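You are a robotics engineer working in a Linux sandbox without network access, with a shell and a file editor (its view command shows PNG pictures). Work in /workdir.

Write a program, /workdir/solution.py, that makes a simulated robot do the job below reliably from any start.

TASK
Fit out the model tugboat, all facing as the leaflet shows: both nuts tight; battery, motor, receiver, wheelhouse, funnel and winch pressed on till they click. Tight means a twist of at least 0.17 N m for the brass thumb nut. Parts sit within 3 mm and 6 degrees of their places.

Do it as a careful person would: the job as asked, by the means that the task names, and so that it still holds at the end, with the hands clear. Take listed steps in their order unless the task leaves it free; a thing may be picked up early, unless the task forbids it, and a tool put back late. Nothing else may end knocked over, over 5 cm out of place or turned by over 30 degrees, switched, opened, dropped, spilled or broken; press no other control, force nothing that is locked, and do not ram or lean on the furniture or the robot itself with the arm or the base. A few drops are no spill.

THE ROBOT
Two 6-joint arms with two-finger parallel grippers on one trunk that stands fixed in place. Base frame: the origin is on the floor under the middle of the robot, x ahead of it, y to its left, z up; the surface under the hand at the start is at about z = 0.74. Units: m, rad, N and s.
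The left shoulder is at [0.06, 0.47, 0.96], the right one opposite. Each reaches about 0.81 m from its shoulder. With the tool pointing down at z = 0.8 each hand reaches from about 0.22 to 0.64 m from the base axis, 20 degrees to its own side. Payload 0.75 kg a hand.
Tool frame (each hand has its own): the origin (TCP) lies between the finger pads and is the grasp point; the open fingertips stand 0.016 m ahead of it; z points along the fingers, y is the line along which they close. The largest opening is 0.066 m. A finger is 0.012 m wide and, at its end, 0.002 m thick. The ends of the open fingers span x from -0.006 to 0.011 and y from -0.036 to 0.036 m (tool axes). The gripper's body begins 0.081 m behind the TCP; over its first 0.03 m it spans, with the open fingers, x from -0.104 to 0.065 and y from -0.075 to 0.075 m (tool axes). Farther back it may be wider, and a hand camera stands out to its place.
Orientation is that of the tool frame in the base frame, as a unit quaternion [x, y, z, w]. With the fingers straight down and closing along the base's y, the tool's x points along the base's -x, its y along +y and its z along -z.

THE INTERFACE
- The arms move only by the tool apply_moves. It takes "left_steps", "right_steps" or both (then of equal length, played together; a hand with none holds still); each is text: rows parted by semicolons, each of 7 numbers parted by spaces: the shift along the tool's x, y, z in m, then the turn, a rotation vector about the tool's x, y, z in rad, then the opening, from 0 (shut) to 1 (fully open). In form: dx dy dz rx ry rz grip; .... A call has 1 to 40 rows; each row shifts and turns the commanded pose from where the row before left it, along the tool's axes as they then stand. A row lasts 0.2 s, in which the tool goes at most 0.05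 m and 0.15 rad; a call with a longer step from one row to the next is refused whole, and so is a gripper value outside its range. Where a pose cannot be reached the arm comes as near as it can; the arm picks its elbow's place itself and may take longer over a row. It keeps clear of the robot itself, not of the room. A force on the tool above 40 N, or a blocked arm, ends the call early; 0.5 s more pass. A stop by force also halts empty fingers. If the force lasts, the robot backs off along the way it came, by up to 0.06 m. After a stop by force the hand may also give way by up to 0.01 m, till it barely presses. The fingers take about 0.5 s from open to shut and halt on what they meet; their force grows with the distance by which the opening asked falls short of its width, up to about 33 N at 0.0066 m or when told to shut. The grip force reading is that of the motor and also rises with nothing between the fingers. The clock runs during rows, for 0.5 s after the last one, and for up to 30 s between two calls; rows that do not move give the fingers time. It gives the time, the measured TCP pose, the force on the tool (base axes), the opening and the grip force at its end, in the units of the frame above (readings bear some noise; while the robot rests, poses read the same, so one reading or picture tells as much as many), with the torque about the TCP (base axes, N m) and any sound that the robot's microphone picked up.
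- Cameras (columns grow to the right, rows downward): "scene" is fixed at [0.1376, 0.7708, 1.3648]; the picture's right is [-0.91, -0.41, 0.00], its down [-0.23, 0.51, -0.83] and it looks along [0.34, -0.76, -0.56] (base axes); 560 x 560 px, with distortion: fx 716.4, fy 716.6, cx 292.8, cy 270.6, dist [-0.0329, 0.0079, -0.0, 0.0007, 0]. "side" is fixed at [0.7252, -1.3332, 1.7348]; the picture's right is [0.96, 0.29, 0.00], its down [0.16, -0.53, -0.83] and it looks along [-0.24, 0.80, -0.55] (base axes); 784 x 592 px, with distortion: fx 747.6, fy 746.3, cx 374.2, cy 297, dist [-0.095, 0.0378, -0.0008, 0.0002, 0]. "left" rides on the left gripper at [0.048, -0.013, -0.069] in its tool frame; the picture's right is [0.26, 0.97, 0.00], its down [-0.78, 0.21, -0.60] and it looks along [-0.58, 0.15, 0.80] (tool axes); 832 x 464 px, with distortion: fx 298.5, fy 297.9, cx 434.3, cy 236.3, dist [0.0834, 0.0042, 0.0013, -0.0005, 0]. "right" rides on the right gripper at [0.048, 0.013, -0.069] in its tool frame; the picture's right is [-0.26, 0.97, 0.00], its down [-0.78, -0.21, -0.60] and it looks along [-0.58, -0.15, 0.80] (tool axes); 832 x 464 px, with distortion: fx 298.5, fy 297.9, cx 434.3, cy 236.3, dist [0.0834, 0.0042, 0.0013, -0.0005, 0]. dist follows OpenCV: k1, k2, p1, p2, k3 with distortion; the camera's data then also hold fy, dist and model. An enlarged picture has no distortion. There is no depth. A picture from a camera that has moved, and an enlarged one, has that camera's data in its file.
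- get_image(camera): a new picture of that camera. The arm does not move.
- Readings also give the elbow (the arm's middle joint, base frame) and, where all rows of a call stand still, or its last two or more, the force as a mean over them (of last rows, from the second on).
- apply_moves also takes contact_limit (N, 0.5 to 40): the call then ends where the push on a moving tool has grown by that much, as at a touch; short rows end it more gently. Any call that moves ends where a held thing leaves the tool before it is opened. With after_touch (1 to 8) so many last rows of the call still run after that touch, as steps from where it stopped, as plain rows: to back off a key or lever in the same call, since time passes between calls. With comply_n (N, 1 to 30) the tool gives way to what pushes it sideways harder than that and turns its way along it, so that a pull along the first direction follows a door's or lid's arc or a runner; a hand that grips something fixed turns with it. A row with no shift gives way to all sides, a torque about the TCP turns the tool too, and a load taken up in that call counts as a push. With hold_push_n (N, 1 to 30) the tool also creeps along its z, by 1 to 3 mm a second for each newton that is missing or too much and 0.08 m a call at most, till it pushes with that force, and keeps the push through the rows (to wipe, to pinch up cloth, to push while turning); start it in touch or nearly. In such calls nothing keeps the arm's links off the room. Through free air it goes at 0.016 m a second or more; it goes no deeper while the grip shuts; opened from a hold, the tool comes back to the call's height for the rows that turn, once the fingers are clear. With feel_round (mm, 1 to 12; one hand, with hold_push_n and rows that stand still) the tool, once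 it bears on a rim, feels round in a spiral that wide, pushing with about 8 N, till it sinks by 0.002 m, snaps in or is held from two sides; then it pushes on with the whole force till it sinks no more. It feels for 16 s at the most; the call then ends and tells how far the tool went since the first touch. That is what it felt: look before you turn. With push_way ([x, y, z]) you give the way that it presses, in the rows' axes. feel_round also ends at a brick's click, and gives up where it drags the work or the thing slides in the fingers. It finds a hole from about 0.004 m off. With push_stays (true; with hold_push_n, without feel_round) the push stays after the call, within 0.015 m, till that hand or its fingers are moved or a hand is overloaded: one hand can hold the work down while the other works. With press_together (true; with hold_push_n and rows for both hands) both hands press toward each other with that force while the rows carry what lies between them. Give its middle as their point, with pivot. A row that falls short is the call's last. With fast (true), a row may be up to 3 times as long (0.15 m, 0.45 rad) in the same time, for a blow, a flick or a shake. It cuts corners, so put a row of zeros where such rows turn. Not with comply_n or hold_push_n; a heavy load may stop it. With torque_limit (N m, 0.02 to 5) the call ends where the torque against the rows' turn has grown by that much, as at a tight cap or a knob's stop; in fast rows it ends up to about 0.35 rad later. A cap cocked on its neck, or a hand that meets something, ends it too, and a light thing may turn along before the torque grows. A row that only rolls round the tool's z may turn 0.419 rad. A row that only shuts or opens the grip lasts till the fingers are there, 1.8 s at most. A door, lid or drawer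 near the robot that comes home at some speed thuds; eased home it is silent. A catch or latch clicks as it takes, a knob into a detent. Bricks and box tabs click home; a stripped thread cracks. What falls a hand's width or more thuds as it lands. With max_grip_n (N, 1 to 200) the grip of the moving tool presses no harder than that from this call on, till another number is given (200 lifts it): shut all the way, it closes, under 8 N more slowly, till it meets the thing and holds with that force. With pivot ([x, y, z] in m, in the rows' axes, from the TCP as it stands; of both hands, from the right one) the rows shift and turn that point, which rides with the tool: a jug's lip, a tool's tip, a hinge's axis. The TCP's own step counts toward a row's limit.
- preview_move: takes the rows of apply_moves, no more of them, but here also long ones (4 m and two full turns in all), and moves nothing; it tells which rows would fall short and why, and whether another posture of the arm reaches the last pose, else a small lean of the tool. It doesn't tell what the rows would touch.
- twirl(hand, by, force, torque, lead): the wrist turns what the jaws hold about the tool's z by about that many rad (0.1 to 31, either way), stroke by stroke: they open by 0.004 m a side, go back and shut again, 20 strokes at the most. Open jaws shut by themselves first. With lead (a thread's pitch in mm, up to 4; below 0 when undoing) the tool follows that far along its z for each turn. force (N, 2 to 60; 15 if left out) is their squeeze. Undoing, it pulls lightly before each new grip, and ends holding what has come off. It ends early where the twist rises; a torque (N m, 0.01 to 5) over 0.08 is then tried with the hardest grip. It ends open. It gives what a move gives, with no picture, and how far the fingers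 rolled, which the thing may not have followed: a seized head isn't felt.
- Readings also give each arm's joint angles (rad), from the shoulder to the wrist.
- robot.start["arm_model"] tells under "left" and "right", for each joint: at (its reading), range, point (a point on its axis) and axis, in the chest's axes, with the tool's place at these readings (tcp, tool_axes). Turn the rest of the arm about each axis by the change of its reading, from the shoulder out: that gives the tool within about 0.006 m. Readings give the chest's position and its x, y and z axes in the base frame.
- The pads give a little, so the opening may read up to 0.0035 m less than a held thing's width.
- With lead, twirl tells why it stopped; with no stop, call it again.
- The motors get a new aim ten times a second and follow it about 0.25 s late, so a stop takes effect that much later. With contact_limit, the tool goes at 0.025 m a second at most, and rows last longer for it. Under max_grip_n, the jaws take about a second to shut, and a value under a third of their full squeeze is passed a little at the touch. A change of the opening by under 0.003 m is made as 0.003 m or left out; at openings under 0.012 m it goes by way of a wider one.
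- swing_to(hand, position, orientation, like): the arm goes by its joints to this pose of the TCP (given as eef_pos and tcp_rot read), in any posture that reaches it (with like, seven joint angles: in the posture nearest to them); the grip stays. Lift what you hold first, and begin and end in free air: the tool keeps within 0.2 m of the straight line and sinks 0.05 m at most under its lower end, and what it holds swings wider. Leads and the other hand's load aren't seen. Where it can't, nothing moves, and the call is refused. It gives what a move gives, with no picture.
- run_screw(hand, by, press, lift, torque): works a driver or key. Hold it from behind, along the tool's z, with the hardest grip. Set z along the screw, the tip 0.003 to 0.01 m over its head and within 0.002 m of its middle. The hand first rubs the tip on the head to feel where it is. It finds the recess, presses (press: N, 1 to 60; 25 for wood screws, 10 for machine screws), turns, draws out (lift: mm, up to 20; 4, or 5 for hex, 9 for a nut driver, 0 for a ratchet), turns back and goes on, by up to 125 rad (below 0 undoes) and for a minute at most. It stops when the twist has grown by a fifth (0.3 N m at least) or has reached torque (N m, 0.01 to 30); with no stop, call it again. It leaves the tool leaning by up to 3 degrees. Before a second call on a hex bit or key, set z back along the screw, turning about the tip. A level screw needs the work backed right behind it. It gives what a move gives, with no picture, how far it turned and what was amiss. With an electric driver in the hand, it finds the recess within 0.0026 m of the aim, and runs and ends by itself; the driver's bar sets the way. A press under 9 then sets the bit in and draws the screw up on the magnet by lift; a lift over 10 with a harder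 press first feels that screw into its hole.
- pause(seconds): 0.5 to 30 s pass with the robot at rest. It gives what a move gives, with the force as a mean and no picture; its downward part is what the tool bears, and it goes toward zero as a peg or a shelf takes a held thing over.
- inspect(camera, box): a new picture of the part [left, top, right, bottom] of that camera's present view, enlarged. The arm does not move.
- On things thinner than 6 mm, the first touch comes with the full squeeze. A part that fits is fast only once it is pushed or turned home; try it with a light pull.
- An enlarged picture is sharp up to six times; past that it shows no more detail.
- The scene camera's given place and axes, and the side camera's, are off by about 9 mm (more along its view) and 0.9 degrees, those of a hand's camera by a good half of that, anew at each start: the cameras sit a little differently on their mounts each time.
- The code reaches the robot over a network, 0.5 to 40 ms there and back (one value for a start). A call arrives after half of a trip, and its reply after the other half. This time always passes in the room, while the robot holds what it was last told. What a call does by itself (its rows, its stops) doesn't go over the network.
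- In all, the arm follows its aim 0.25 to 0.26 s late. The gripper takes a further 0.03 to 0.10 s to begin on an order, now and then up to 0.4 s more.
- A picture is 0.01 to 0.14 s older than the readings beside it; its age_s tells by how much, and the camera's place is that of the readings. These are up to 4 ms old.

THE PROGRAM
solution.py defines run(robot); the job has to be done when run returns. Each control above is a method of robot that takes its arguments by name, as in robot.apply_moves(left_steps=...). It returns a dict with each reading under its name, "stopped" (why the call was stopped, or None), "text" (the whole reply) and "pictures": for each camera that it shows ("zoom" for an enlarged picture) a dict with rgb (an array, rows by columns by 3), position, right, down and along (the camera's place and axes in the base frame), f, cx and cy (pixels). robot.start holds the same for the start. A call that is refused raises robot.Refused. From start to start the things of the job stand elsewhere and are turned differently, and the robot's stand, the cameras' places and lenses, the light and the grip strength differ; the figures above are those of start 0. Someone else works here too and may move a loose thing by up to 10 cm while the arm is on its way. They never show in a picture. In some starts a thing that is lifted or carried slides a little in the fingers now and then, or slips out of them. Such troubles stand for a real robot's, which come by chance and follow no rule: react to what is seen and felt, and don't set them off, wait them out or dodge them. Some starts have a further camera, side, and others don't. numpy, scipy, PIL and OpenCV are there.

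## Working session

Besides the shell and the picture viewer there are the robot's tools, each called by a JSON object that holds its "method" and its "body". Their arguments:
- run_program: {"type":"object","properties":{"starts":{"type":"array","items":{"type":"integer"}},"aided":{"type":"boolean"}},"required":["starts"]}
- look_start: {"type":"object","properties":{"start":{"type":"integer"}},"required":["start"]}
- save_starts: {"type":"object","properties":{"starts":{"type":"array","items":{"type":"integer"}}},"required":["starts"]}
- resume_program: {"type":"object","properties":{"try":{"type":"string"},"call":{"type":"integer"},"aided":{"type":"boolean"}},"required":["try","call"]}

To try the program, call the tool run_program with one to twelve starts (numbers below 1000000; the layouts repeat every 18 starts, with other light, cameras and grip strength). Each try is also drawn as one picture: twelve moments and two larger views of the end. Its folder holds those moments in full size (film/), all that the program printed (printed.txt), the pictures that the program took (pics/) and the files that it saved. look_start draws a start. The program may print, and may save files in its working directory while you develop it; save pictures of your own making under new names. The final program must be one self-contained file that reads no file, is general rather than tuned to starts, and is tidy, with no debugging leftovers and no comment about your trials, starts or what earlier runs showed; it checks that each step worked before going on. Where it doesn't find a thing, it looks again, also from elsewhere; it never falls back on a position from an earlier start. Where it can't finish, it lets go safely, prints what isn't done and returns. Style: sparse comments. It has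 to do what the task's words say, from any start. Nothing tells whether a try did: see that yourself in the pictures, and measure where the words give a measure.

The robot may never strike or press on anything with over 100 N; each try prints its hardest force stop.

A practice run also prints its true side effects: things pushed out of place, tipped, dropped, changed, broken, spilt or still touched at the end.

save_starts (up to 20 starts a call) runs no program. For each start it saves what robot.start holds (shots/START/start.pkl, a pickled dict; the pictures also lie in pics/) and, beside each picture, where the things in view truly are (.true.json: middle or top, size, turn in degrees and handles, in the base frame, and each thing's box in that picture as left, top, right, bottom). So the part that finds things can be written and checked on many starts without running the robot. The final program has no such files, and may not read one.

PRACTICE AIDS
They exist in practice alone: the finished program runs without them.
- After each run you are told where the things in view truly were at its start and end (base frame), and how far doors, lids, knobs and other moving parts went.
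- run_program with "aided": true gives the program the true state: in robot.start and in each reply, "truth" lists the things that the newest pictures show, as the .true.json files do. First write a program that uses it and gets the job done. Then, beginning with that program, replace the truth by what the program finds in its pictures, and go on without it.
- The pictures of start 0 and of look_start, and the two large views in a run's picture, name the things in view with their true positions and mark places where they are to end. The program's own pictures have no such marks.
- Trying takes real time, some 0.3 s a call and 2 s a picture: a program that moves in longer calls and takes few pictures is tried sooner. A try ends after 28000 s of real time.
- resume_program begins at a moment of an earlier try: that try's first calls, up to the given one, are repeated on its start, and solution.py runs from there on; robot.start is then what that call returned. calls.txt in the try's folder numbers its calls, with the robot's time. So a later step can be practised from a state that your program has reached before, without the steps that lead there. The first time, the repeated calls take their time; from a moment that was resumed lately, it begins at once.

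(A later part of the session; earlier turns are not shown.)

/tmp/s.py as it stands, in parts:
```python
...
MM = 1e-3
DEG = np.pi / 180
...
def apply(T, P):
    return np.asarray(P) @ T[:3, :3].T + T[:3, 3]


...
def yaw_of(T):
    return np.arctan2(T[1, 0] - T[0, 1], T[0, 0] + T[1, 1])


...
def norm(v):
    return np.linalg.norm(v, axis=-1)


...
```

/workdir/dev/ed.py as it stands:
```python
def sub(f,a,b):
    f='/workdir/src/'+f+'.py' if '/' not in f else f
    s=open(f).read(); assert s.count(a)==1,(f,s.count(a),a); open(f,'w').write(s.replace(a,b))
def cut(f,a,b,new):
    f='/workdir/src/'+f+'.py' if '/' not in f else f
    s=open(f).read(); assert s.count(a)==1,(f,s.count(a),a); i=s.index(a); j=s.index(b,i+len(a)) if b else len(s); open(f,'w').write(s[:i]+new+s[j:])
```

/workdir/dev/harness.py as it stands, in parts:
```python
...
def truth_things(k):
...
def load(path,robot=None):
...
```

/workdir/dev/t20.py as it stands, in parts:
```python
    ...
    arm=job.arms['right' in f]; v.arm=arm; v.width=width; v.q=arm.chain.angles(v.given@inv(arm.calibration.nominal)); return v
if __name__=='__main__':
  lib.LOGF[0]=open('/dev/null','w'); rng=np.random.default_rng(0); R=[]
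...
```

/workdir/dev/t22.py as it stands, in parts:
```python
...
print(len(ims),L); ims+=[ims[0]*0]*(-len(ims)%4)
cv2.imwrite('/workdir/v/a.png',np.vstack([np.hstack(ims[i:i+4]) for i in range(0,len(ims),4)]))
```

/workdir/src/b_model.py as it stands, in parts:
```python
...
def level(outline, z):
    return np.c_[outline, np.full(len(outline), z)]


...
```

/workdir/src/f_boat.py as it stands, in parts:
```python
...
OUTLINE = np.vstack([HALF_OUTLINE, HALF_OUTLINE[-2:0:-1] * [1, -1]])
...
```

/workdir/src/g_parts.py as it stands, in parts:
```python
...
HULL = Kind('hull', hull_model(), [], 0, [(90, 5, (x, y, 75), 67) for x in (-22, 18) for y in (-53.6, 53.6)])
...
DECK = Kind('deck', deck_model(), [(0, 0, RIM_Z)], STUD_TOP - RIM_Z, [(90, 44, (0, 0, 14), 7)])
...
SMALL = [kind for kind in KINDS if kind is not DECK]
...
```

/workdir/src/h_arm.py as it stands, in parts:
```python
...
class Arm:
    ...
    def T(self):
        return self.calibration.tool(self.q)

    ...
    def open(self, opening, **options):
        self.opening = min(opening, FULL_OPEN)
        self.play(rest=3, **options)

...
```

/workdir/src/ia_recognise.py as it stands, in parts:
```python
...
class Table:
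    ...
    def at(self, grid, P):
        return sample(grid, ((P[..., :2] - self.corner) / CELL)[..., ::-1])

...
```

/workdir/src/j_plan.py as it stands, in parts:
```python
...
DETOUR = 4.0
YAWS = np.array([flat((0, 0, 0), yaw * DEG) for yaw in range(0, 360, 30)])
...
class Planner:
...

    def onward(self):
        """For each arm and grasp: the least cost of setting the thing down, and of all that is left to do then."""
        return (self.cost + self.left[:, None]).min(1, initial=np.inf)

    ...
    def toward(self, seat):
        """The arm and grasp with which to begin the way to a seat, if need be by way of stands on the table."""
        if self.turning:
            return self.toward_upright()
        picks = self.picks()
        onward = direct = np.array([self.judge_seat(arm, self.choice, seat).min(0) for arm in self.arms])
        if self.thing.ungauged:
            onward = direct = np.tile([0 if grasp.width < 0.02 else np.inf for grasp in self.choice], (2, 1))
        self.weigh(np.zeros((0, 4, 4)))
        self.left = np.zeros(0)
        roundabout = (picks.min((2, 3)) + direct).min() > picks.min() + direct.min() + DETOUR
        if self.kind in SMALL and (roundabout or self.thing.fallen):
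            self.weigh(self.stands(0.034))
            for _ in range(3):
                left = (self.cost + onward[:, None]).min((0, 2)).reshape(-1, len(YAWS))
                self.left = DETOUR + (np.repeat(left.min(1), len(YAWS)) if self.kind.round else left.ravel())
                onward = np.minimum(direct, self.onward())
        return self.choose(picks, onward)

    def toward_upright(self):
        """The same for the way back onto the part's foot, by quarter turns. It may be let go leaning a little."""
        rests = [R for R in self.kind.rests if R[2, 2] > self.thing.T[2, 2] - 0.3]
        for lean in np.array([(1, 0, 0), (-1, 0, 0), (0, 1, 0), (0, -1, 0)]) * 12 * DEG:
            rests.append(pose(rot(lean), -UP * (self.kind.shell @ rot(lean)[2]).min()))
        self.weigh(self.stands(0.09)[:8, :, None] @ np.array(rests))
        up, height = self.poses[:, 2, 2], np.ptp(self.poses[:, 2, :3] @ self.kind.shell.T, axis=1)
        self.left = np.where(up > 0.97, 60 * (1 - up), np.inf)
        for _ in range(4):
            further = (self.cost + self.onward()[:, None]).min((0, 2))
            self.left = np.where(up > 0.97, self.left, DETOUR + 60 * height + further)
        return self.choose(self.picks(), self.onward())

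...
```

```bash
cd /workdir; cat > dev/e1.py <<'EOF'
from ed import *
sub('j_plan','''    def onward(self):''','''    def brink(self):
        """The cost of handling the thing near the table's edge, where it could fall off."""
        return 3.5 * np.exp((0.06 - self.table.at(self.table.edge, self.poses[:, :3, 3])) / 0.04)

    def onward(self):''')
sub('j_plan','''                self.left = DETOUR + (np.repeat(left.min(1), len(YAWS)) if self.kind.round else left.ravel())
''','''                left = np.repeat(left.min(1), len(YAWS)) if self.kind.round else left.ravel()
                self.left = DETOUR + self.brink() + left
''')
sub('j_plan','''60 * (1 - up), np.inf)''','''60 * (1 - up) + self.brink(), np.inf)''')
sub('j_plan','''DETOUR + 60 * height + further)''','''DETOUR + 60 * height + self.brink() + further)''')
EOF
cd dev; python3 e1.py; cat > t25.py <<'EOF'
from harness import *
def base(k):
    job=load(f'/workdir/v/found{k}.pkl'); job.__class__=Job; job.hull.seat=np.eye(4); return job
def anchor(k):
    for f in glob.glob(f'/workdir/shots/{k}/pics/*.true.json'):
        for t in json.load(open(f))['things']:
            if 'drum' in t['name']: return np.array([*t['centre'][:2],0])-[.443,-.39,0]
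if __name__=='__main__':
  im=np.zeros((700,1000,3),np.uint8)+255; cols={}
  def px(p): return int((.45-p[1])*1100)+50,int((.78-p[0])*1100)
  gaps=[]
  for k in range(18):
    a=anchor(k); L=[t for t in truth_things(k) if t.kind.name!='other']; H,D=([t for t in L if t.kind is K][0] for K in (HULL,DECK))
    g=[]
    for t in L:
        p=t.T[:3,3]-a; c=cols.setdefault(t.kind.name,tuple(int(v) for v in np.random.default_rng(len(cols)).integers(0,220,3)))
        cv2.putText(im,t.kind.name[:2],px(p),0,.5,c,1,cv2.LINE_AA)
        if t.kind in SMALL: g.append((min(norm((t.T-o.T)[:2,3])-t.kind.radius-o.kind.radius for o in L if o is not t and o.kind in SMALL),np.min([cv2.pointPolygonTest(np.float32(apply(B.T,level(OUTLINE,0)*MM)[:,:2]),tuple(t.T[:2,3]),True)*-1 for B in (H,D)])-t.kind.radius))
    print(k,len(L),np.round(a[:2],2),'hull',np.round(H.T[:2,3]-a[:2],3),round(yaw_of(H.T)/DEG),'deck',np.round(D.T[:2,3]-a[:2],3),round(yaw_of(D.T)/DEG),np.round(np.min(g,0)/MM))
  cv2.imwrite('/workdir/v/a.png',im)
EOF
python3 t25.py
```

```text
0 13 [0. 0.] hull [0.473 0.034] -96 deck [0.31  0.036] -94 [19. 41.]
1 13 [0. 0.] hull [0.462 0.074] -91 deck [0.281 0.065] -91 [49. 29.]
2 13 [0.05 0.1 ] hull [0.469 0.063] -88 deck [0.307 0.055] -88 [25. 31.]
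3 13 [0.  0.1] hull [0.468 0.057] -90 deck [0.299 0.012] 85 [ 8. 19.]
4 13 [0.  0.1] hull [0.483 0.041] -89 deck [0.314 0.016] -96 [20. 25.]
5 13 [0.   0.05] hull [0.474 0.042] -94 deck [0.299 0.067] -90 [45. 40.]
6 13 [0.  0.1] hull [0.451 0.087] 89 deck [0.301 0.082] -92 [24. 24.]
7 13 [0.  0.1] hull [0.534 0.143] 84 deck [0.311 0.058] -90 [41. 24.]
8 13 [0.  0.1] hull [0.475 0.094] -97 deck [0.314 0.023] -88 [11. 12.]
9 13 [ 0.  -0.1] hull [0.47  0.036] -91 deck [0.296 0.027] -88 [40. 36.]
10 13 [0.  0.1] hull [0.455 0.048] -88 deck [0.29  0.077] -90 [19. 15.]
11 13 [0. 0.] hull [0.453 0.028] -86 deck [0.288 0.074] -88 [22. 51.]
12 13 [0. 0.] hull [0.468 0.058] -92 deck [0.287 0.056] -89 [25. 24.]
13 13 [-0.05  0.05] hull [0.476 0.083] -90 deck [0.33  0.043] -91 [17. 23.]
14 13 [ 0.05 -0.05] hull [0.468 0.057] -90 deck [0.325 0.049] -91 [35. 47.]
15 13 [0. 0.] hull [0.469 0.092] -92 deck [0.304 0.032] 96 [29. 24.]Traceback (most recent call last):
  File "/workdir/dev/t25.py", line 16, in <module>
    p=t.T[:3,3]-a; c=cols.setdefault(t.kind.name,tuple(int(v) for v in np.random.default_rng(len(cols)).integers(0,220,3)))
      ~~~~~~~~~^~
TypeError: unsupported operand type(s) for -: 'float' and 'NoneType'
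```

View /workdir/v/a.png

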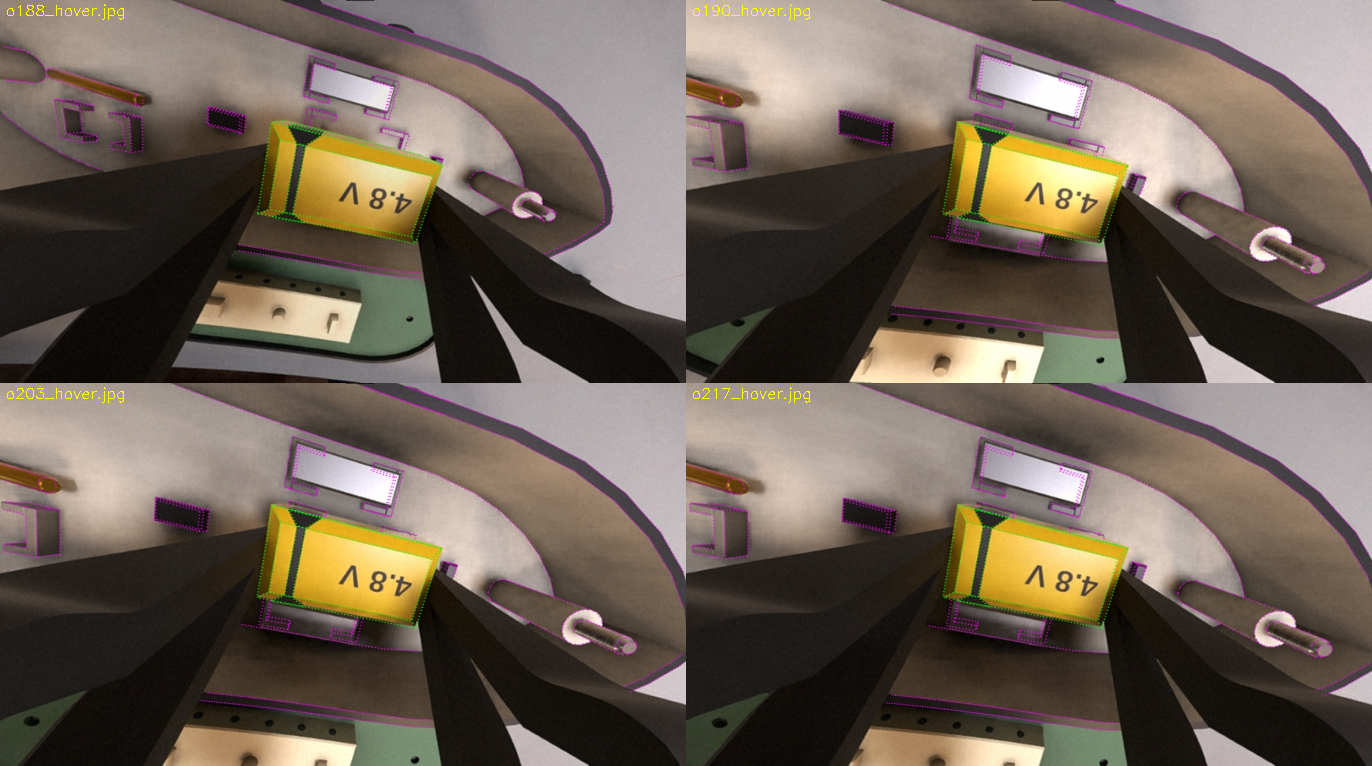

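```bash
cd /workdir; ls; wc -l src/*; cat build.py; cat dev/t8.py
```

```text
L.sh
a1.py
a2.py
a3.py
a4.py
bak_src_039
bak_src_043
build.py
dev
leaf.py
m.py
pics
runs
shots
sol_046.py
solution.py
src
start0
tab.py
v
    91 src/a_math.py
   332 src/b_model.py
    60 src/c_gripper.py
   106 src/d_chain.py
    89 src/e_calib.py
    73 src/f_boat.py
   111 src/g_parts.py
   198 src/h_arm.py
   116 src/i_find.py
   233 src/ia_recognise.py
   306 src/j_plan.py
   198 src/k_scene.py
   345 src/l_hands.py
   189 src/m_job.py
    13 src/z_run.py
  2460 total
import glob,re,sys
out=[]
for f in sorted(glob.glob('/workdir/src/*_*.py')):
    out+=[l for l in open(f).read().split('\n')[:-1] if not re.match(r'\s*(log|show|checkpoint)\(',l)]+['','']
text=re.sub(r'\n{4,}','\n\n\n','\n'.join(out)).rstrip()+'\n'
open(sys.argv[1] if len(sys.argv)>1 else '/workdir/solution.py','w').write(text); compile(text,'s','exec'); print(text.count('\n'),'lines')
from harness import *
# offline walk through the plans
import lib
def mock(job,out):
    lib.log=lambda *a:out.append(a) if a[0] in('plan','room') else 0
    def take(arm,thing,grasp,pl):
        arm.held=thing; arm.grasp=grasp; arm.grip=inv(grasp.square); thing.home=thing.T
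    def set_down(arm,T): arm.held.T=T; arm.held=None; out.append(('>',np.round(T[:2,3],2)))
    def let_go(arm):
        if arm.held.seat is not None: arm.held.T=job.hull.T@arm.held.seat
        arm.held=None
    def fasten(t): t.done=True
    job.approach=lambda *a:True; job.take=take; job.set_down=set_down; job.insert=job.inspect_seat=lambda *a:True; job.let_go=let_go; job.fasten=fasten
    job.lift=job.hover=job.see_boat=job.see_lying=job.use=job.press=lambda *a:0; job.drag=lambda arm,way:job.move_boat(shift(*way)@job.hull.T); lib.CHECK[0]=lambda *a:0
    for a in job.arms: a.picture=a.travel=lambda *a:0; a.snapped=True
def text(out): return ' '.join('%s%s%d%s'%(o[1][:3],o[2][0].upper(),abs(o[6]),('/%d'%o[8] if o[8] else '')+('(%.0f)'%o[10] if o[10]>4 else '')) if o[0]=='plan' else 'ROOM%d,%d'%(o[1][0]*1e3,o[3]*1e3) if o[0]=='room' else '>' if o[0]=='>' else str(o) for o in out)
if __name__=='__main__':
  for k in map(int,sys.argv[1:]):
    job=load(f'v/found{k}.pkl'); job.__class__=Job; job.hull.seat=np.eye(4); out=[]; t0=time.time(); mock(job,out)
    try:
        while job.pending():
            kind,n=job.pending()[0]; seat=kind.seats[n]; job.fit(kind,n)
    except Trouble as e: out.append(('FAIL',e))
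    print(k,round(time.time()-t0),text(out),flush=True)
    if out[-1][0]=='FAIL' or os.environ.get('DRAW'):
        t=job.choose(kind,seat) if out[-1][0]=='FAIL' else job.deck; pl=job.planner(t); S=job.hull.T@seat; st=pl.stands(.034)
        print('  at',np.round(t.T[:2,3],3),'seat',np.round(S[:2,3],3),'pick',pl.picks().min((1,2,3)),'put',[pl.judge_seat(a,grasps(kind),S).min() for a in job.arms],len(st))
        P=plan_grid(CELL); im=np.zeros((*P.shape[:2],3),np.uint8)+200; im[job.table.edge<0]=0; im[job.table.other<0]=(0,0,255); im[clearance(job.things,P+UP*.002)<0]=(0,120,0)
        for p in st[:,0,:2,3]: q=(p-job.table.corner)/CELL; cv2.circle(im,(int(q[1]),int(q[0])),2,(255,0,0),-1)
        cv2.imwrite(f'v/m{k}.png',im[::-1,::-1])
```

```bash
cd /workdir; cat src/j_plan.py
```

```text
# ---------------------------------------------------------------- grasps and ways

GAP = 4 * MM
PLATFORM_X, PLATFORM_Z = 0.168, 0.845
SKEWS = np.array([0, -10, 10, -20, 20, -30, 30]) * DEG
TILTS = np.r_[-45:46:5, -42.5, 42.5, -47.5, 47.5] * DEG
DETOUR = 4.0
YAWS = np.array([flat((0, 0, 0), yaw * DEG) for yaw in range(0, 360, 30)])


def laid(T):
    return flat((*T[:2, 3], TABLE), yaw_of(T))


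def rested(T):
    """The pose laid flat on the table, unless it is well above it."""
    return laid(T) if T[2, 3] < TABLE + 8 * MM else T


class Stuck(Trouble):
    pass


class Thing:
    """Its seat is its pose in the hull's axes once it is set in; it is done once it is also fast.
    A lost thing has to be looked for; a fallen one may lie any way up; it was missed where it was sought in vain.
    Give tells how much of the usual margins may be spent on getting at it; shunned are the grasps that went wrong."""

    seat, arm, missed, shunned, give, tries, steps = None, None, (), (), 0.0, 0, 0
    done = started = lost = fallen = False

    def __init__(self, kind, T):
        self.kind, self.model, self.T = kind, kind.model, T

    @property
    def tumbled(self):
        return self.T[2, 2] < np.cos(20 * DEG)

    @property
    def ungauged(self):
        """Only the fingers can tell whether a fallen bar lies on its foot or on its side."""
        return self.kind is BAR and self.fallen and not self.tumbled

    @property
    def rest(self):
        """Which of its kind's rests it is nearest to."""
        ups = (self.kind.turns[:, None, :3, :3] @ self.kind.rests[:, 2, :3, None])[..., 0]
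        return (ups @ self.T[2, :3]).max(0).argmax()

    def settled(self):
        """The rest that it topples into, and that rest's level pose."""
        R = self.kind.rests[self.rest]
        T = max(self.T @ self.kind.turns, key=lambda T: T[2, :3] @ R[2, :3])
        return self.rest, rested(T @ inv(R))

    @property
    def top(self):
        return (self.kind.shell @ self.T[2, :3]).max() + self.T[2, 3]

    @property
    def middle(self):
        return apply(self.T, self.kind.middle)


class Grasp:
    """A tool pose in a part's axes. A skewed one turns the part square as the fingers shut."""

    skew = 0

    def __init__(self, kind, T, width, contact, point):
        self.T = self.square = T @ inv(point)
        self.width, self.contact, self.point, self.opening = width, contact, point, width + 2 * GAP
        if kind in SMALL:
            sound = abs(span(kind.model, self.T) - width) < 2.5 * MM
        else:
            sound = kind.model.room(apply(self.T, BODY_POINTS) - UP * 4 * MM).min() > 3 * MM
        self.cost = 0 if sound else np.inf

    def skewed(self, skew):
        other = copy.copy(self)
        other.skew, other.opening = skew, self.width / np.cos(skew) + 18 * MM * abs(np.tan(skew)) + 2 * GAP
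        other.cost += (skew / (0.2 if self.width < 0.042 else 0.1)) ** 2 if other.opening <= FULL_OPEN else np.inf
        return other


@functools.cache
def grasps(kind):
    found = []
    for (way, width, (x, y, z), tip), turn, tilt in itertools.product(kind.grips, (-90, 90), TILTS):
        contact = np.array([x, y, max(z, tip + (z - tip) * np.cos(tilt) + 5 * abs(np.sin(tilt)))]) * MM
        point = shift(*(TIP - UP * (z - tip) * MM))
        found.append(Grasp(kind, upright(contact, (way + turn) * DEG, tilt), width * MM, contact, point))
    return found


@functools.cache
def turning_grasps(kind):
    """Grasps from all round, for a part that has tumbled."""
    found = []
    for (axis, width, contact), side, tilt in itertools.product(kind.holds, (1, -1), np.arange(0, 360, 5) * DEG):
        y, z = np.eye(3)[axis] * side, np.eye(3)[axis - 1]
        T = pose(np.c_[np.cross(y, z), y, z] @ rot([0, tilt, 0]), np.multiply(contact, MM))
        found.append(Grasp(kind, T, width * MM, T[:3, 3], shift(*(TIP - UP * 2 * MM))))
    return [grasp for grasp in found if grasp.cost == 0]


def swivel(p, angle):
    return flat(p, angle) @ shift(*-p)


def levelled(tools):
    """Tool poses swung about the fingertips till the fingers close on the level."""
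    y = tools[..., :3, 1] * [1, 1, 0] + 1e-9
    x = np.cross(y, tools[..., :3, 2]) + 1e-18
    out = tools.copy()
    out[..., :3, :3] = np.stack([v / norm(v)[..., None] for v in (x, y, np.cross(x, y))], -1)
    out[..., :3, 3] += (tools - out)[..., :3, :3] @ TIP
    return out


class Planner:
    """Weighs the ways of moving one thing among the others."""

    def __init__(self, arms, table, thing, others):
        self.arms, self.table, self.thing, self.kind = arms, table, thing, thing.kind
        with_boat = thing.seat is not None and thing.kind not in SMALL
        self.others = [other for other in others if other.seat is None or not with_boat]
        self.turning = thing.tumbled
        self.choice = turning_grasps(self.kind) if self.turning else grasps(self.kind)

    def room(self, tools, opening, load=np.zeros((0, 3)), give=0.0):
        """The least distance of the hand and the points of its load from all else, for each tool pose."""
        points = np.float32(np.vstack([load, hand_points(opening)]))
        P = points @ np.float32(tools[:, :3, :3].transpose(0, 2, 1)) + np.float32(tools[:, None, :3, 3])
        x, y, z = P.transpose(2, 0, 1).copy()
        free = np.minimum(self.table.room(P) + 0.015 * self.thing.give, np.maximum(x - PLATFORM_X, z - PLATFORM_Z))
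        least = np.minimum(free.min(1), z[:, -len(BODY_POINTS):].min(1) - TABLE - 6 * MM)
        least[z.min(1) < TABLE + MM] = -1
        index, x, y, z = np.arange(z.size), x.ravel(), y.ravel(), z.ravel()
        for other in sorted(self.others, key=lambda other: -other.top):
            index = index[z[index] < other.top + 2 * MM]
            (cx, cy), radius = other.T[:2, 3].tolist(), float(other.kind.radius + 25 * MM)
            near = index[np.abs(y[index] - cy) < radius]
            near = near[np.abs(x[near] - cx) < radius]
            sunk = apply(inv(raised(other.T, (1.5 - give / 2) * MM)), P.reshape(-1, 3)[near])
            np.minimum.at(least, near // len(points), np.float32(other.model.room(sunk)))
        return least

    def widest(self, tool, opening):
        """The opening, or a wider one where there is room for it."""
        wider = (min(opening + extra * MM, FULL_OPEN) for extra in (14, 7))
        return next((wide for wide in wider if self.room(tool[None], wide)[0] > 3 * MM), opening)

    def heights(self, arm, way):
        """How high the hand has to be on a way for it and its load to pass over everything."""
        levels = np.arange(TABLE + 0.02, TRAVEL + 0.03, 0.01)
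        tools = np.repeat(way[:, None], len(levels), 1)
        tools[..., 2, 3] = levels - 16 * MM
        free = self.room(arm.chain.within(tools).reshape(-1, 4, 4), arm.width, apply(arm.grip, self.kind.shell))
        needed = np.where(free.reshape(len(way), -1) < 15 * MM, levels + 0.01, TABLE).max(1)
        needed = np.maximum(needed, np.maximum(np.r_[needed[1:], 0], np.r_[0, needed[:-1]]))
        return np.minimum(np.maximum.accumulate(needed), np.maximum.accumulate(needed[::-1])[::-1])

    def judge(self, arm, choice, poses, give=0.0):
        """The cost of each grasp at each of the thing's poses; infinite where it cannot be had."""
        tools, give = poses[:, None] @ np.array([grasp.T for grasp in choice]), max(give, self.thing.give)
        askew, tilt = np.abs(tools[..., 2, 1]), np.arccos(np.clip(-tools[..., 2, 2], -1, 1))
        cost = np.array([grasp.cost for grasp in choice]) + (tilt / 0.6) ** 2 + (askew / 0.25) ** 2
        cost[(askew > 0.7) | (tilt > 1.05)] = np.inf
        openings = np.array([grasp.opening for grasp in choice])
        for opening in set(openings):
            which = tuple(np.argwhere(np.isfinite(cost) & (openings == opening)).T)
            T = levelled(tools[which])
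            extra = 3 * np.exp(-np.maximum(arm.chain.slack(T), 0) / 0.02)
            extra[~(arm.chain.allows(T, give) & arm.chain.allows(raised(T, 0.05), give))] = np.inf
            left = np.flatnonzero(np.isfinite(extra))
            for k in range(0, len(left), 200):
                free = self.room(T[left[k:k + 200]], opening - give * MM, give=give)
                extra[left[k:k + 200]] += np.where(free > 0, 4 * np.exp(-np.abs(free) / 0.004), np.inf)
            cost[which] += extra
        return cost

    def judge_seat(self, arm, choice, seat, give=0.0):
        """Parts are best pressed on straight from above, and nuts can only be turned so."""
        tilt = np.arccos(np.clip([-(seat @ grasp.T)[2, 2] for grasp in choice], -1, 1))
        return self.judge(arm, choice, seat @ self.kind.turns, give) + (tilt / (0.1 if self.kind is NUT else 0.2)) ** 2

    def spare(self, P):
        """How much bare table is left round each set of points."""
        to_edge = self.table.at(self.table.edge, P) + self.kind.radius / 8
        return np.min([clearance(self.others, P), self.table.room(P), to_edge], (0, 2))

    def footprints(self, poses):
        corner, grid = self.thing.model.relief
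        cells = np.argwhere(grid[::4, ::4, 1] < 2 * MM) * 4
        return level(corner[:2] + cells * MM, 2 * MM) @ poses[:, :3, :3].transpose(0, 2, 1) + poses[:, None, :3, 3]

    def stands(self, apart):
        """Level poses on the freest stretches of the table, by place and yaw."""
        P = plan_grid(0.012).reshape(-1, 3)
        P = P[(P[:, 0] > 0.235) & (P[:, 0] < 0.62) & (np.abs(P[:, 1]) < 0.42)]
        P = P[self.table.at(self.table.edge, P) > 0.06]
        radii = self.kind.radius + np.array([0, 0.024, 0.048])
        rings = (np.vstack([circle(UP * 2 * MM, r * share) for share in (0.4, 1)]) for r in radii)
        spare = np.array([self.spare(P[:, None] + ring).clip(0, 0.024) for ring in rings])
        places = []
        for i in np.argsort(-spare.sum(0)):
            if spare[0, i] > 9 * MM and all(norm(P[i] - p) > apart for p in places):
                places.append(P[i])
        return np.array([flat(p) @ YAWS for p in places]).reshape(-1, len(YAWS), 4, 4)

    def weigh(self, poses):
        self.poses = poses.reshape(-1, 4, 4)
        self.cost = np.array([self.judge(arm, self.choice, self.poses) for arm in self.arms])

    def brink(self):
        """The cost of handling the thing near the table's edge, where it could fall off."""
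        return 3.5 * np.exp((0.06 - self.table.at(self.table.edge, self.poses[:, :3, 3])) / 0.04)

    def onward(self):
        """For each arm and grasp: the least cost of setting the thing down, and of all that is left to do then."""
        return (self.cost + self.left[:, None]).min(1, initial=np.inf)

    def picks(self):
        """The cost of taking the thing as it lies, by arm, square grasp, skew and turn."""
        skews = SKEWS if self.kind in SMALL and (self.turning or not self.kind.round) else SKEWS[:1]
        cost = np.array([[self.judge(arm, [grasp.skewed(skew) for grasp in self.choice],
                                     swivel(self.thing.middle, skew) @ self.thing.T @ self.kind.turns)
                          for skew in skews] for arm in self.arms])
        tools = (self.thing.T @ self.kind.turns)[:, None] @ np.array([grasp.T for grasp in self.choice])
        for arm, tool in self.thing.shunned:
            cost[self.arms.index(arm)] += 2 * np.exp(-((tools - tool)[..., :3, :3] ** 2).sum((2, 3)) / 0.16)
        return cost.transpose(0, 3, 1, 2)

    def choose(self, picks, onward):
        total = picks + onward[:, :, None, None]
        arm, grasp, skew, turn = np.unravel_index(total.argmin(), total.shape)
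        if np.isinf(total.min()):
            raise Stuck(f'no grasp on the {self.kind.name} leads on')
        T = self.thing.T = self.thing.T @ self.kind.turns[turn]
        self.chosen, chosen = grasp, self.choice[grasp].skewed(SKEWS[skew])
        chosen.T = inv(T) @ swivel(self.thing.middle, chosen.skew) @ T @ chosen.square
        log('plan', self.kind.name, self.arms[arm].side, 'w', round(chosen.width / MM), 'tilt', round(np.arcsin((T @ chosen.T)[2, 0]) / DEG), 'skew', round(chosen.skew / DEG), 'cost', round(picks[arm, grasp, skew, turn], 1), round(onward[arm, grasp], 1))
        return self.arms[arm], chosen

    def toward(self, seat):
        """The arm and grasp with which to begin the way to a seat, if need be by way of stands on the table."""
        if self.turning:
            return self.toward_upright()
        picks = self.picks()
        onward = direct = np.array([self.judge_seat(arm, self.choice, seat).min(0) for arm in self.arms])
        if self.thing.ungauged:
            onward = direct = np.tile([0 if grasp.width < 0.02 else np.inf for grasp in self.choice], (2, 1))
        self.weigh(np.zeros((0, 4, 4)))
        self.left = np.zeros(0)
        roundabout = (picks.min((2, 3)) + direct).min() > picks.min() + direct.min() + DETOUR
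        if self.kind in SMALL and (roundabout or self.thing.fallen):
            self.weigh(self.stands(0.034))
            for _ in range(3):
                left = (self.cost + onward[:, None]).min((0, 2)).reshape(-1, len(YAWS))
                left = np.repeat(left.min(1), len(YAWS)) if self.kind.round else left.ravel()
                self.left = DETOUR + self.brink() + left
                onward = np.minimum(direct, self.onward())
        return self.choose(picks, onward)

    def toward_upright(self):
        """The same for the way back onto the part's foot, by quarter turns. It may be let go leaning a little."""
        rests = [R for R in self.kind.rests if R[2, 2] > self.thing.T[2, 2] - 0.3]
        for lean in np.array([(1, 0, 0), (-1, 0, 0), (0, 1, 0), (0, -1, 0)]) * 12 * DEG:
            rests.append(pose(rot(lean), -UP * (self.kind.shell @ rot(lean)[2]).min()))
        self.weigh(self.stands(0.09)[:8, :, None] @ np.array(rests))
        up, height = self.poses[:, 2, 2], np.ptp(self.poses[:, 2, :3] @ self.kind.shell.T, axis=1)
        self.left = np.where(up > 0.97, 60 * (1 - up) + self.brink(), np.inf)
        for _ in range(4):
            further = (self.cost + self.onward()[:, None]).min((0, 2))
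            self.left = np.where(up > 0.97, self.left, DETOUR + 60 * height + self.brink() + further)
        return self.choose(self.picks(), self.onward())

    def next_place(self, arm, seat):
        """Where to put the thing as it now sits in the fingers: a turn on its seat, or else a pose on the table."""
        actual = copy.copy(arm.grasp)
        actual.T, actual.cost, actual.opening = inv(arm.grip), 0, actual.width + 1.5 * GAP
        misfit = np.array([norm(gap(grasp.T, actual.T) * [30, 30, 30, 1, 1, 1]) for grasp in self.choice])
        unfit = self.turning or self.thing.ungauged or misfit.min() > 0.25
        direct = self.judge_seat(arm, [actual], seat, give=1.5)[:, 0] + (np.inf if unfit else 0)
        near = (misfit < misfit.min() + 0.25) | (np.arange(len(misfit)) == self.chosen)
        penalty = np.where(near, 20 * (misfit - misfit.min()), np.inf)
        detour = self.cost[self.arms.index(arm)] + self.left[:, None] + penalty
        log('onward', round(direct.min(), 1), round(detour.min(initial=np.inf), 1), round(misfit.min(), 2))
        if direct.min() < detour.min(initial=np.inf):
            return self.kind.turns[direct.argmin()], None
        if np.isinf(detour).all():
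            raise Trouble(f'the {self.kind.name} sits badly in the fingers')
        place, grasp = np.unravel_index(detour.argmin(), detour.shape)
        T = self.poses[place] @ self.choice[grasp].T @ arm.grip
        return None, raised(T, TABLE - apply(T, self.kind.shell)[:, 2].min())

    def to_table(self, poses, costs):
        """The arm, grasp and pose for a move to one of the poses."""
        self.weigh(poses)
        self.left = costs
        arm, grasp = self.choose(self.picks(), self.onward())
        return arm, grasp, poses[(self.cost[self.arms.index(arm), :, self.chosen] + costs).argmin()]
```

```bash
cd /workdir; nproc; free -g; ls v/found*; cat dev/harness.py; (for k in 6 2 13 16; do timeout 500 python3 dev/t8.py $k & done; wait)
```

```text
2
               total        used        free      shared  buff/cache   available
Mem:               3           0           3           0           0           3
Swap:              0           0           0
v/found0.pkl
v/found1.pkl
v/found10.pkl
v/found11.pkl
v/found12.pkl
v/found13.pkl
v/found14.pkl
v/found15.pkl
v/found16.pkl
v/found17.pkl
v/found2.pkl
v/found3.pkl
v/found4.pkl
v/found5.pkl
v/found6.pkl
v/found7.pkl
v/found8.pkl
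v/found9.pkl
from lib import *
import lib,os,json,io
NAMES=dict(bar=BAR,pack=BATTERY,motor=MOTOR,servo=SERVO,receiver=RECEIVER,deck=DECK,nut=NUT,wheelhouse=WHEELHOUSE,funnel=FUNNEL,winch=WINCH,hull=HULL)
SHIFT={'hull':.0044,'deck':.0044,'motor':-.006}
def truth_things(k):
    out={}
    for f in glob.glob(f'/workdir/shots/{k%18}/pics/*.true.json'):
        for t in json.load(open(f))['things']: out[(t['name'],*t['centre'])]=t
    L=[]
    for t in out.values():
        n=t['name'].split()[-1]; T=flat((*t['centre'][:2],.74),t['yaw']*DEG)
        if 'crown' in t['name'] or n not in NAMES:
            s=np.array(t['size'])*500; L.append(Thing(Kind('other',Model(paint(WOOD,box(-s[0],s[0],-s[1],s[1],0,2*s[2]))),[],0,[]),T)); continue
        L.append(Thing(NAMES[n],T@shift(SHIFT.get(n,0),0,0)))
    return L
def start_no(): return int(os.path.basename(os.getcwd()).split('start')[1].split('_')[0])
class Proxy:
    def __init__(s,robot,n=0): s.robot,s.n,s.start,s.Refused,s.rec=robot,n,robot.start,robot.Refused,[]
    def __getattr__(s,name):
        f=getattr(s.robot,name)
        def call(**k):
            try: s.n+=1; r=f(**k)
            except s.Refused as e: log('  REFUSED',name,e); raise
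            extra=[l for l in r.get('text','').split('\n') if 'out of reach' in l or not l.startswith(('left','right','chest','clock','truth','stops so'))] if name not in('get_image','inspect') else []
            if r.get('stopped') or extra: log(f'  #{s.n}',name,{a:b for a,b in k.items() if 'steps' not in a and a not in('position','orientation','push_way')},'|',' '.join(extra)[:400])
            if name=='get_image' and 'truth' in r: s.truth=r['truth']
            return r
        return call
SHARED={f'{k.name}':k for k in NAMES.values()}; SHARED.update({f'm{k.name}':k.model for k in NAMES.values()})
def save(job,name):
    ids={id(v):k for k,v in SHARED.items()}; ids[id(job.robot)]='robot'
    class P(pickle.Pickler):
        def persistent_id(s,o): return ids.get(id(o))
    for a in job.arms: a.reply={k:v for k,v in a.reply.items() if k!='pictures'}
    job.views=None
    with open(f'{name}.pkl','wb') as f: P(f).dump((job.robot.n,job))
    log('== checkpoint',name,'call',job.robot.n)
def load(path,robot=None):
    px=Proxy(robot) if robot else None
    class U(pickle.Unpickler):
        def persistent_load(s,k): return px if k=='robot' else SHARED[k]
    n,job=U(open(path,'rb')).load()
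    if px: px.n=n
    for t in getattr(job,'things',None) or job[0].things:
        if not hasattr(t,'home'): t.home=t.T
    for a in getattr(job,'arms',None) or job[0].arms:
        if not hasattr(a.chain,'zero'): a.chain.limits[4,0]=.2; a.chain.moving=np.arange(7)!=2; a.chain.sense=np.ones(6) if a.side=='right' else np.array([-1,1,1,-1,1,-1.]); a.chain.zero=np.array([0,1.373,.197,0,0,0])
    return job
def openlog(): lib.LOGF[0]=open('log.txt','w')
def aid(job,k):
    L=truth_things(k); H=[t for t in L if t.kind is HULL][0]; off=shift(*(job.hull.T[:3,3]-H.T[:3,3]))
    for t in L:
        if t.kind not in(HULL,DECK): t.T=off@t.T; job.things.append(t)
def _vget(s): return {k:v for k,v in s.__dict__.items() if k not in('blurs','fields','tone','relative','clutter')}
View.__getstate__=_vget
def _cp(job,name,thing,seat,arm):
    job.now=(thing,seat,arm); save(job,f'{name}_{job.robot.n}')
lib.CHECK[0]=_cp
def true_rel(job,kind):
    L=job.robot.__dict__.get('truth',[]); L=L['things'] if isinstance(L,dict) else L
    H=[t for t in L if t['name'].endswith('hull')]
    if not H: return
    H=flat((*H[0]['centre'][:2],.74),H[0]['yaw']*DEG)@shift(.0044,0,0)
    for t in L:
        n=t['name'].split()[-1]
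        if NAMES.get(n) is kind and 'crown' not in t['name']:
            T=inv(H)@flat((*t['centre'][:2],t['foot_top_z'][0]),t['yaw']*DEG)@shift(SHIFT.get(n,0),0,0); s=min(kind.seats,key=lambda s:norm((s-T)[:3,3]))
            if norm((s-T)[:3,3])<.05: log('TRUE',kind.name,fm(gap(s,T))[[0,1,2,5]],'tilt',t['tilt'])
def steps(job,kinds):
    while job.pending() and job.pending()[0][0] in kinds:
        kind,k=job.pending()[0]
        log('=====',kind.name,'call',job.robot.n,'t',round(time.time()-T0)); job.fit(kind,k); true_rel(job,kind); save(job,f'done_{job.robot.n}')
T0=time.time()
def truth_now(job):
    L=job.robot.__dict__.get('truth',[]); return L['things'] if isinstance(L,dict) else L
def dump(name,obj,job):
    ids={id(v):k for k,v in SHARED.items()}; ids[id(job.robot)]='robot'
    class P(pickle.Pickler):
        def persistent_id(s,o): return ids.get(id(o))
    for a in job.arms: a.reply={k:v for k,v in a.reply.items() if k!='pictures'}
    with open(f'{name}.pkl','wb') as f: P(f).dump((job.robot.n,obj))
def drop(job,thing,p,h,rng):
    """practice only: let a part fall from h over p"""
    pl=job.planner(thing); pass
    poses=shift(*p)@raised(YAWS,h+.03)
    arm,grasp,T=pl.to_table(poses,rng.random(12))
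    if not job.approach(arm,thing,grasp): log('off')
    job.take(arm,thing,grasp,pl); job.lift(arm)
    tool=raised(T,-.03)@inv(arm.grip)
    for _ in range(30):
        S=pose(rot(np.r_[(lambda v:v/norm(v))(rng.normal(size=2))*rng.uniform(.65,.95),0])@tool[:3,:3],tool[:3,3])
        if arm.chain.allows(S) and pl.room(S[None],.05,apply(arm.grip,thing.kind.shell))[0]>.003: tool=S; break
    job.carry(arm,tool@arm.grip); thing.T=arm.T@arm.grip; arm.held=None; thing.fallen=True; arm.open(.066); job.robot.pause(seconds=2); arm.rise(.04)
16 57 decL0 > ROOM-132,5 hulR15 balR35 > balR5 balR5 batL0 motL15 serR5 recL0 decR0 thuR5 > thuL0 thuR0 wheL25 funR5 winR0
2 89 decL0 > ROOM-88,12 hulL0 balL20 balR10 > balL5 batL5 motL0 serR0 > serL5 recL20 decL0 ROOM-56,47 decL0 thuR48(5) > thuL6 thuR10 wheL0 funL40 > funL0 winR5 > winL5
6 89 balR5 > balL5 balR30 > balL5 batL15 motL0 serR20 > serL5 recL5 decL0 thuR10 > thuL0 thuL15 > thuL0 wheL0 funR40 > funL0 winL10
13 94 decL0 > ROOM-52,20 hulL0 balL15 balR0 > balL10 batL5 motL0 serR0 > serL5 recL20 > recL0 decL0 thuL35 > thuL0 thuR0 wheL0 funR10 > funL0 winR20
```

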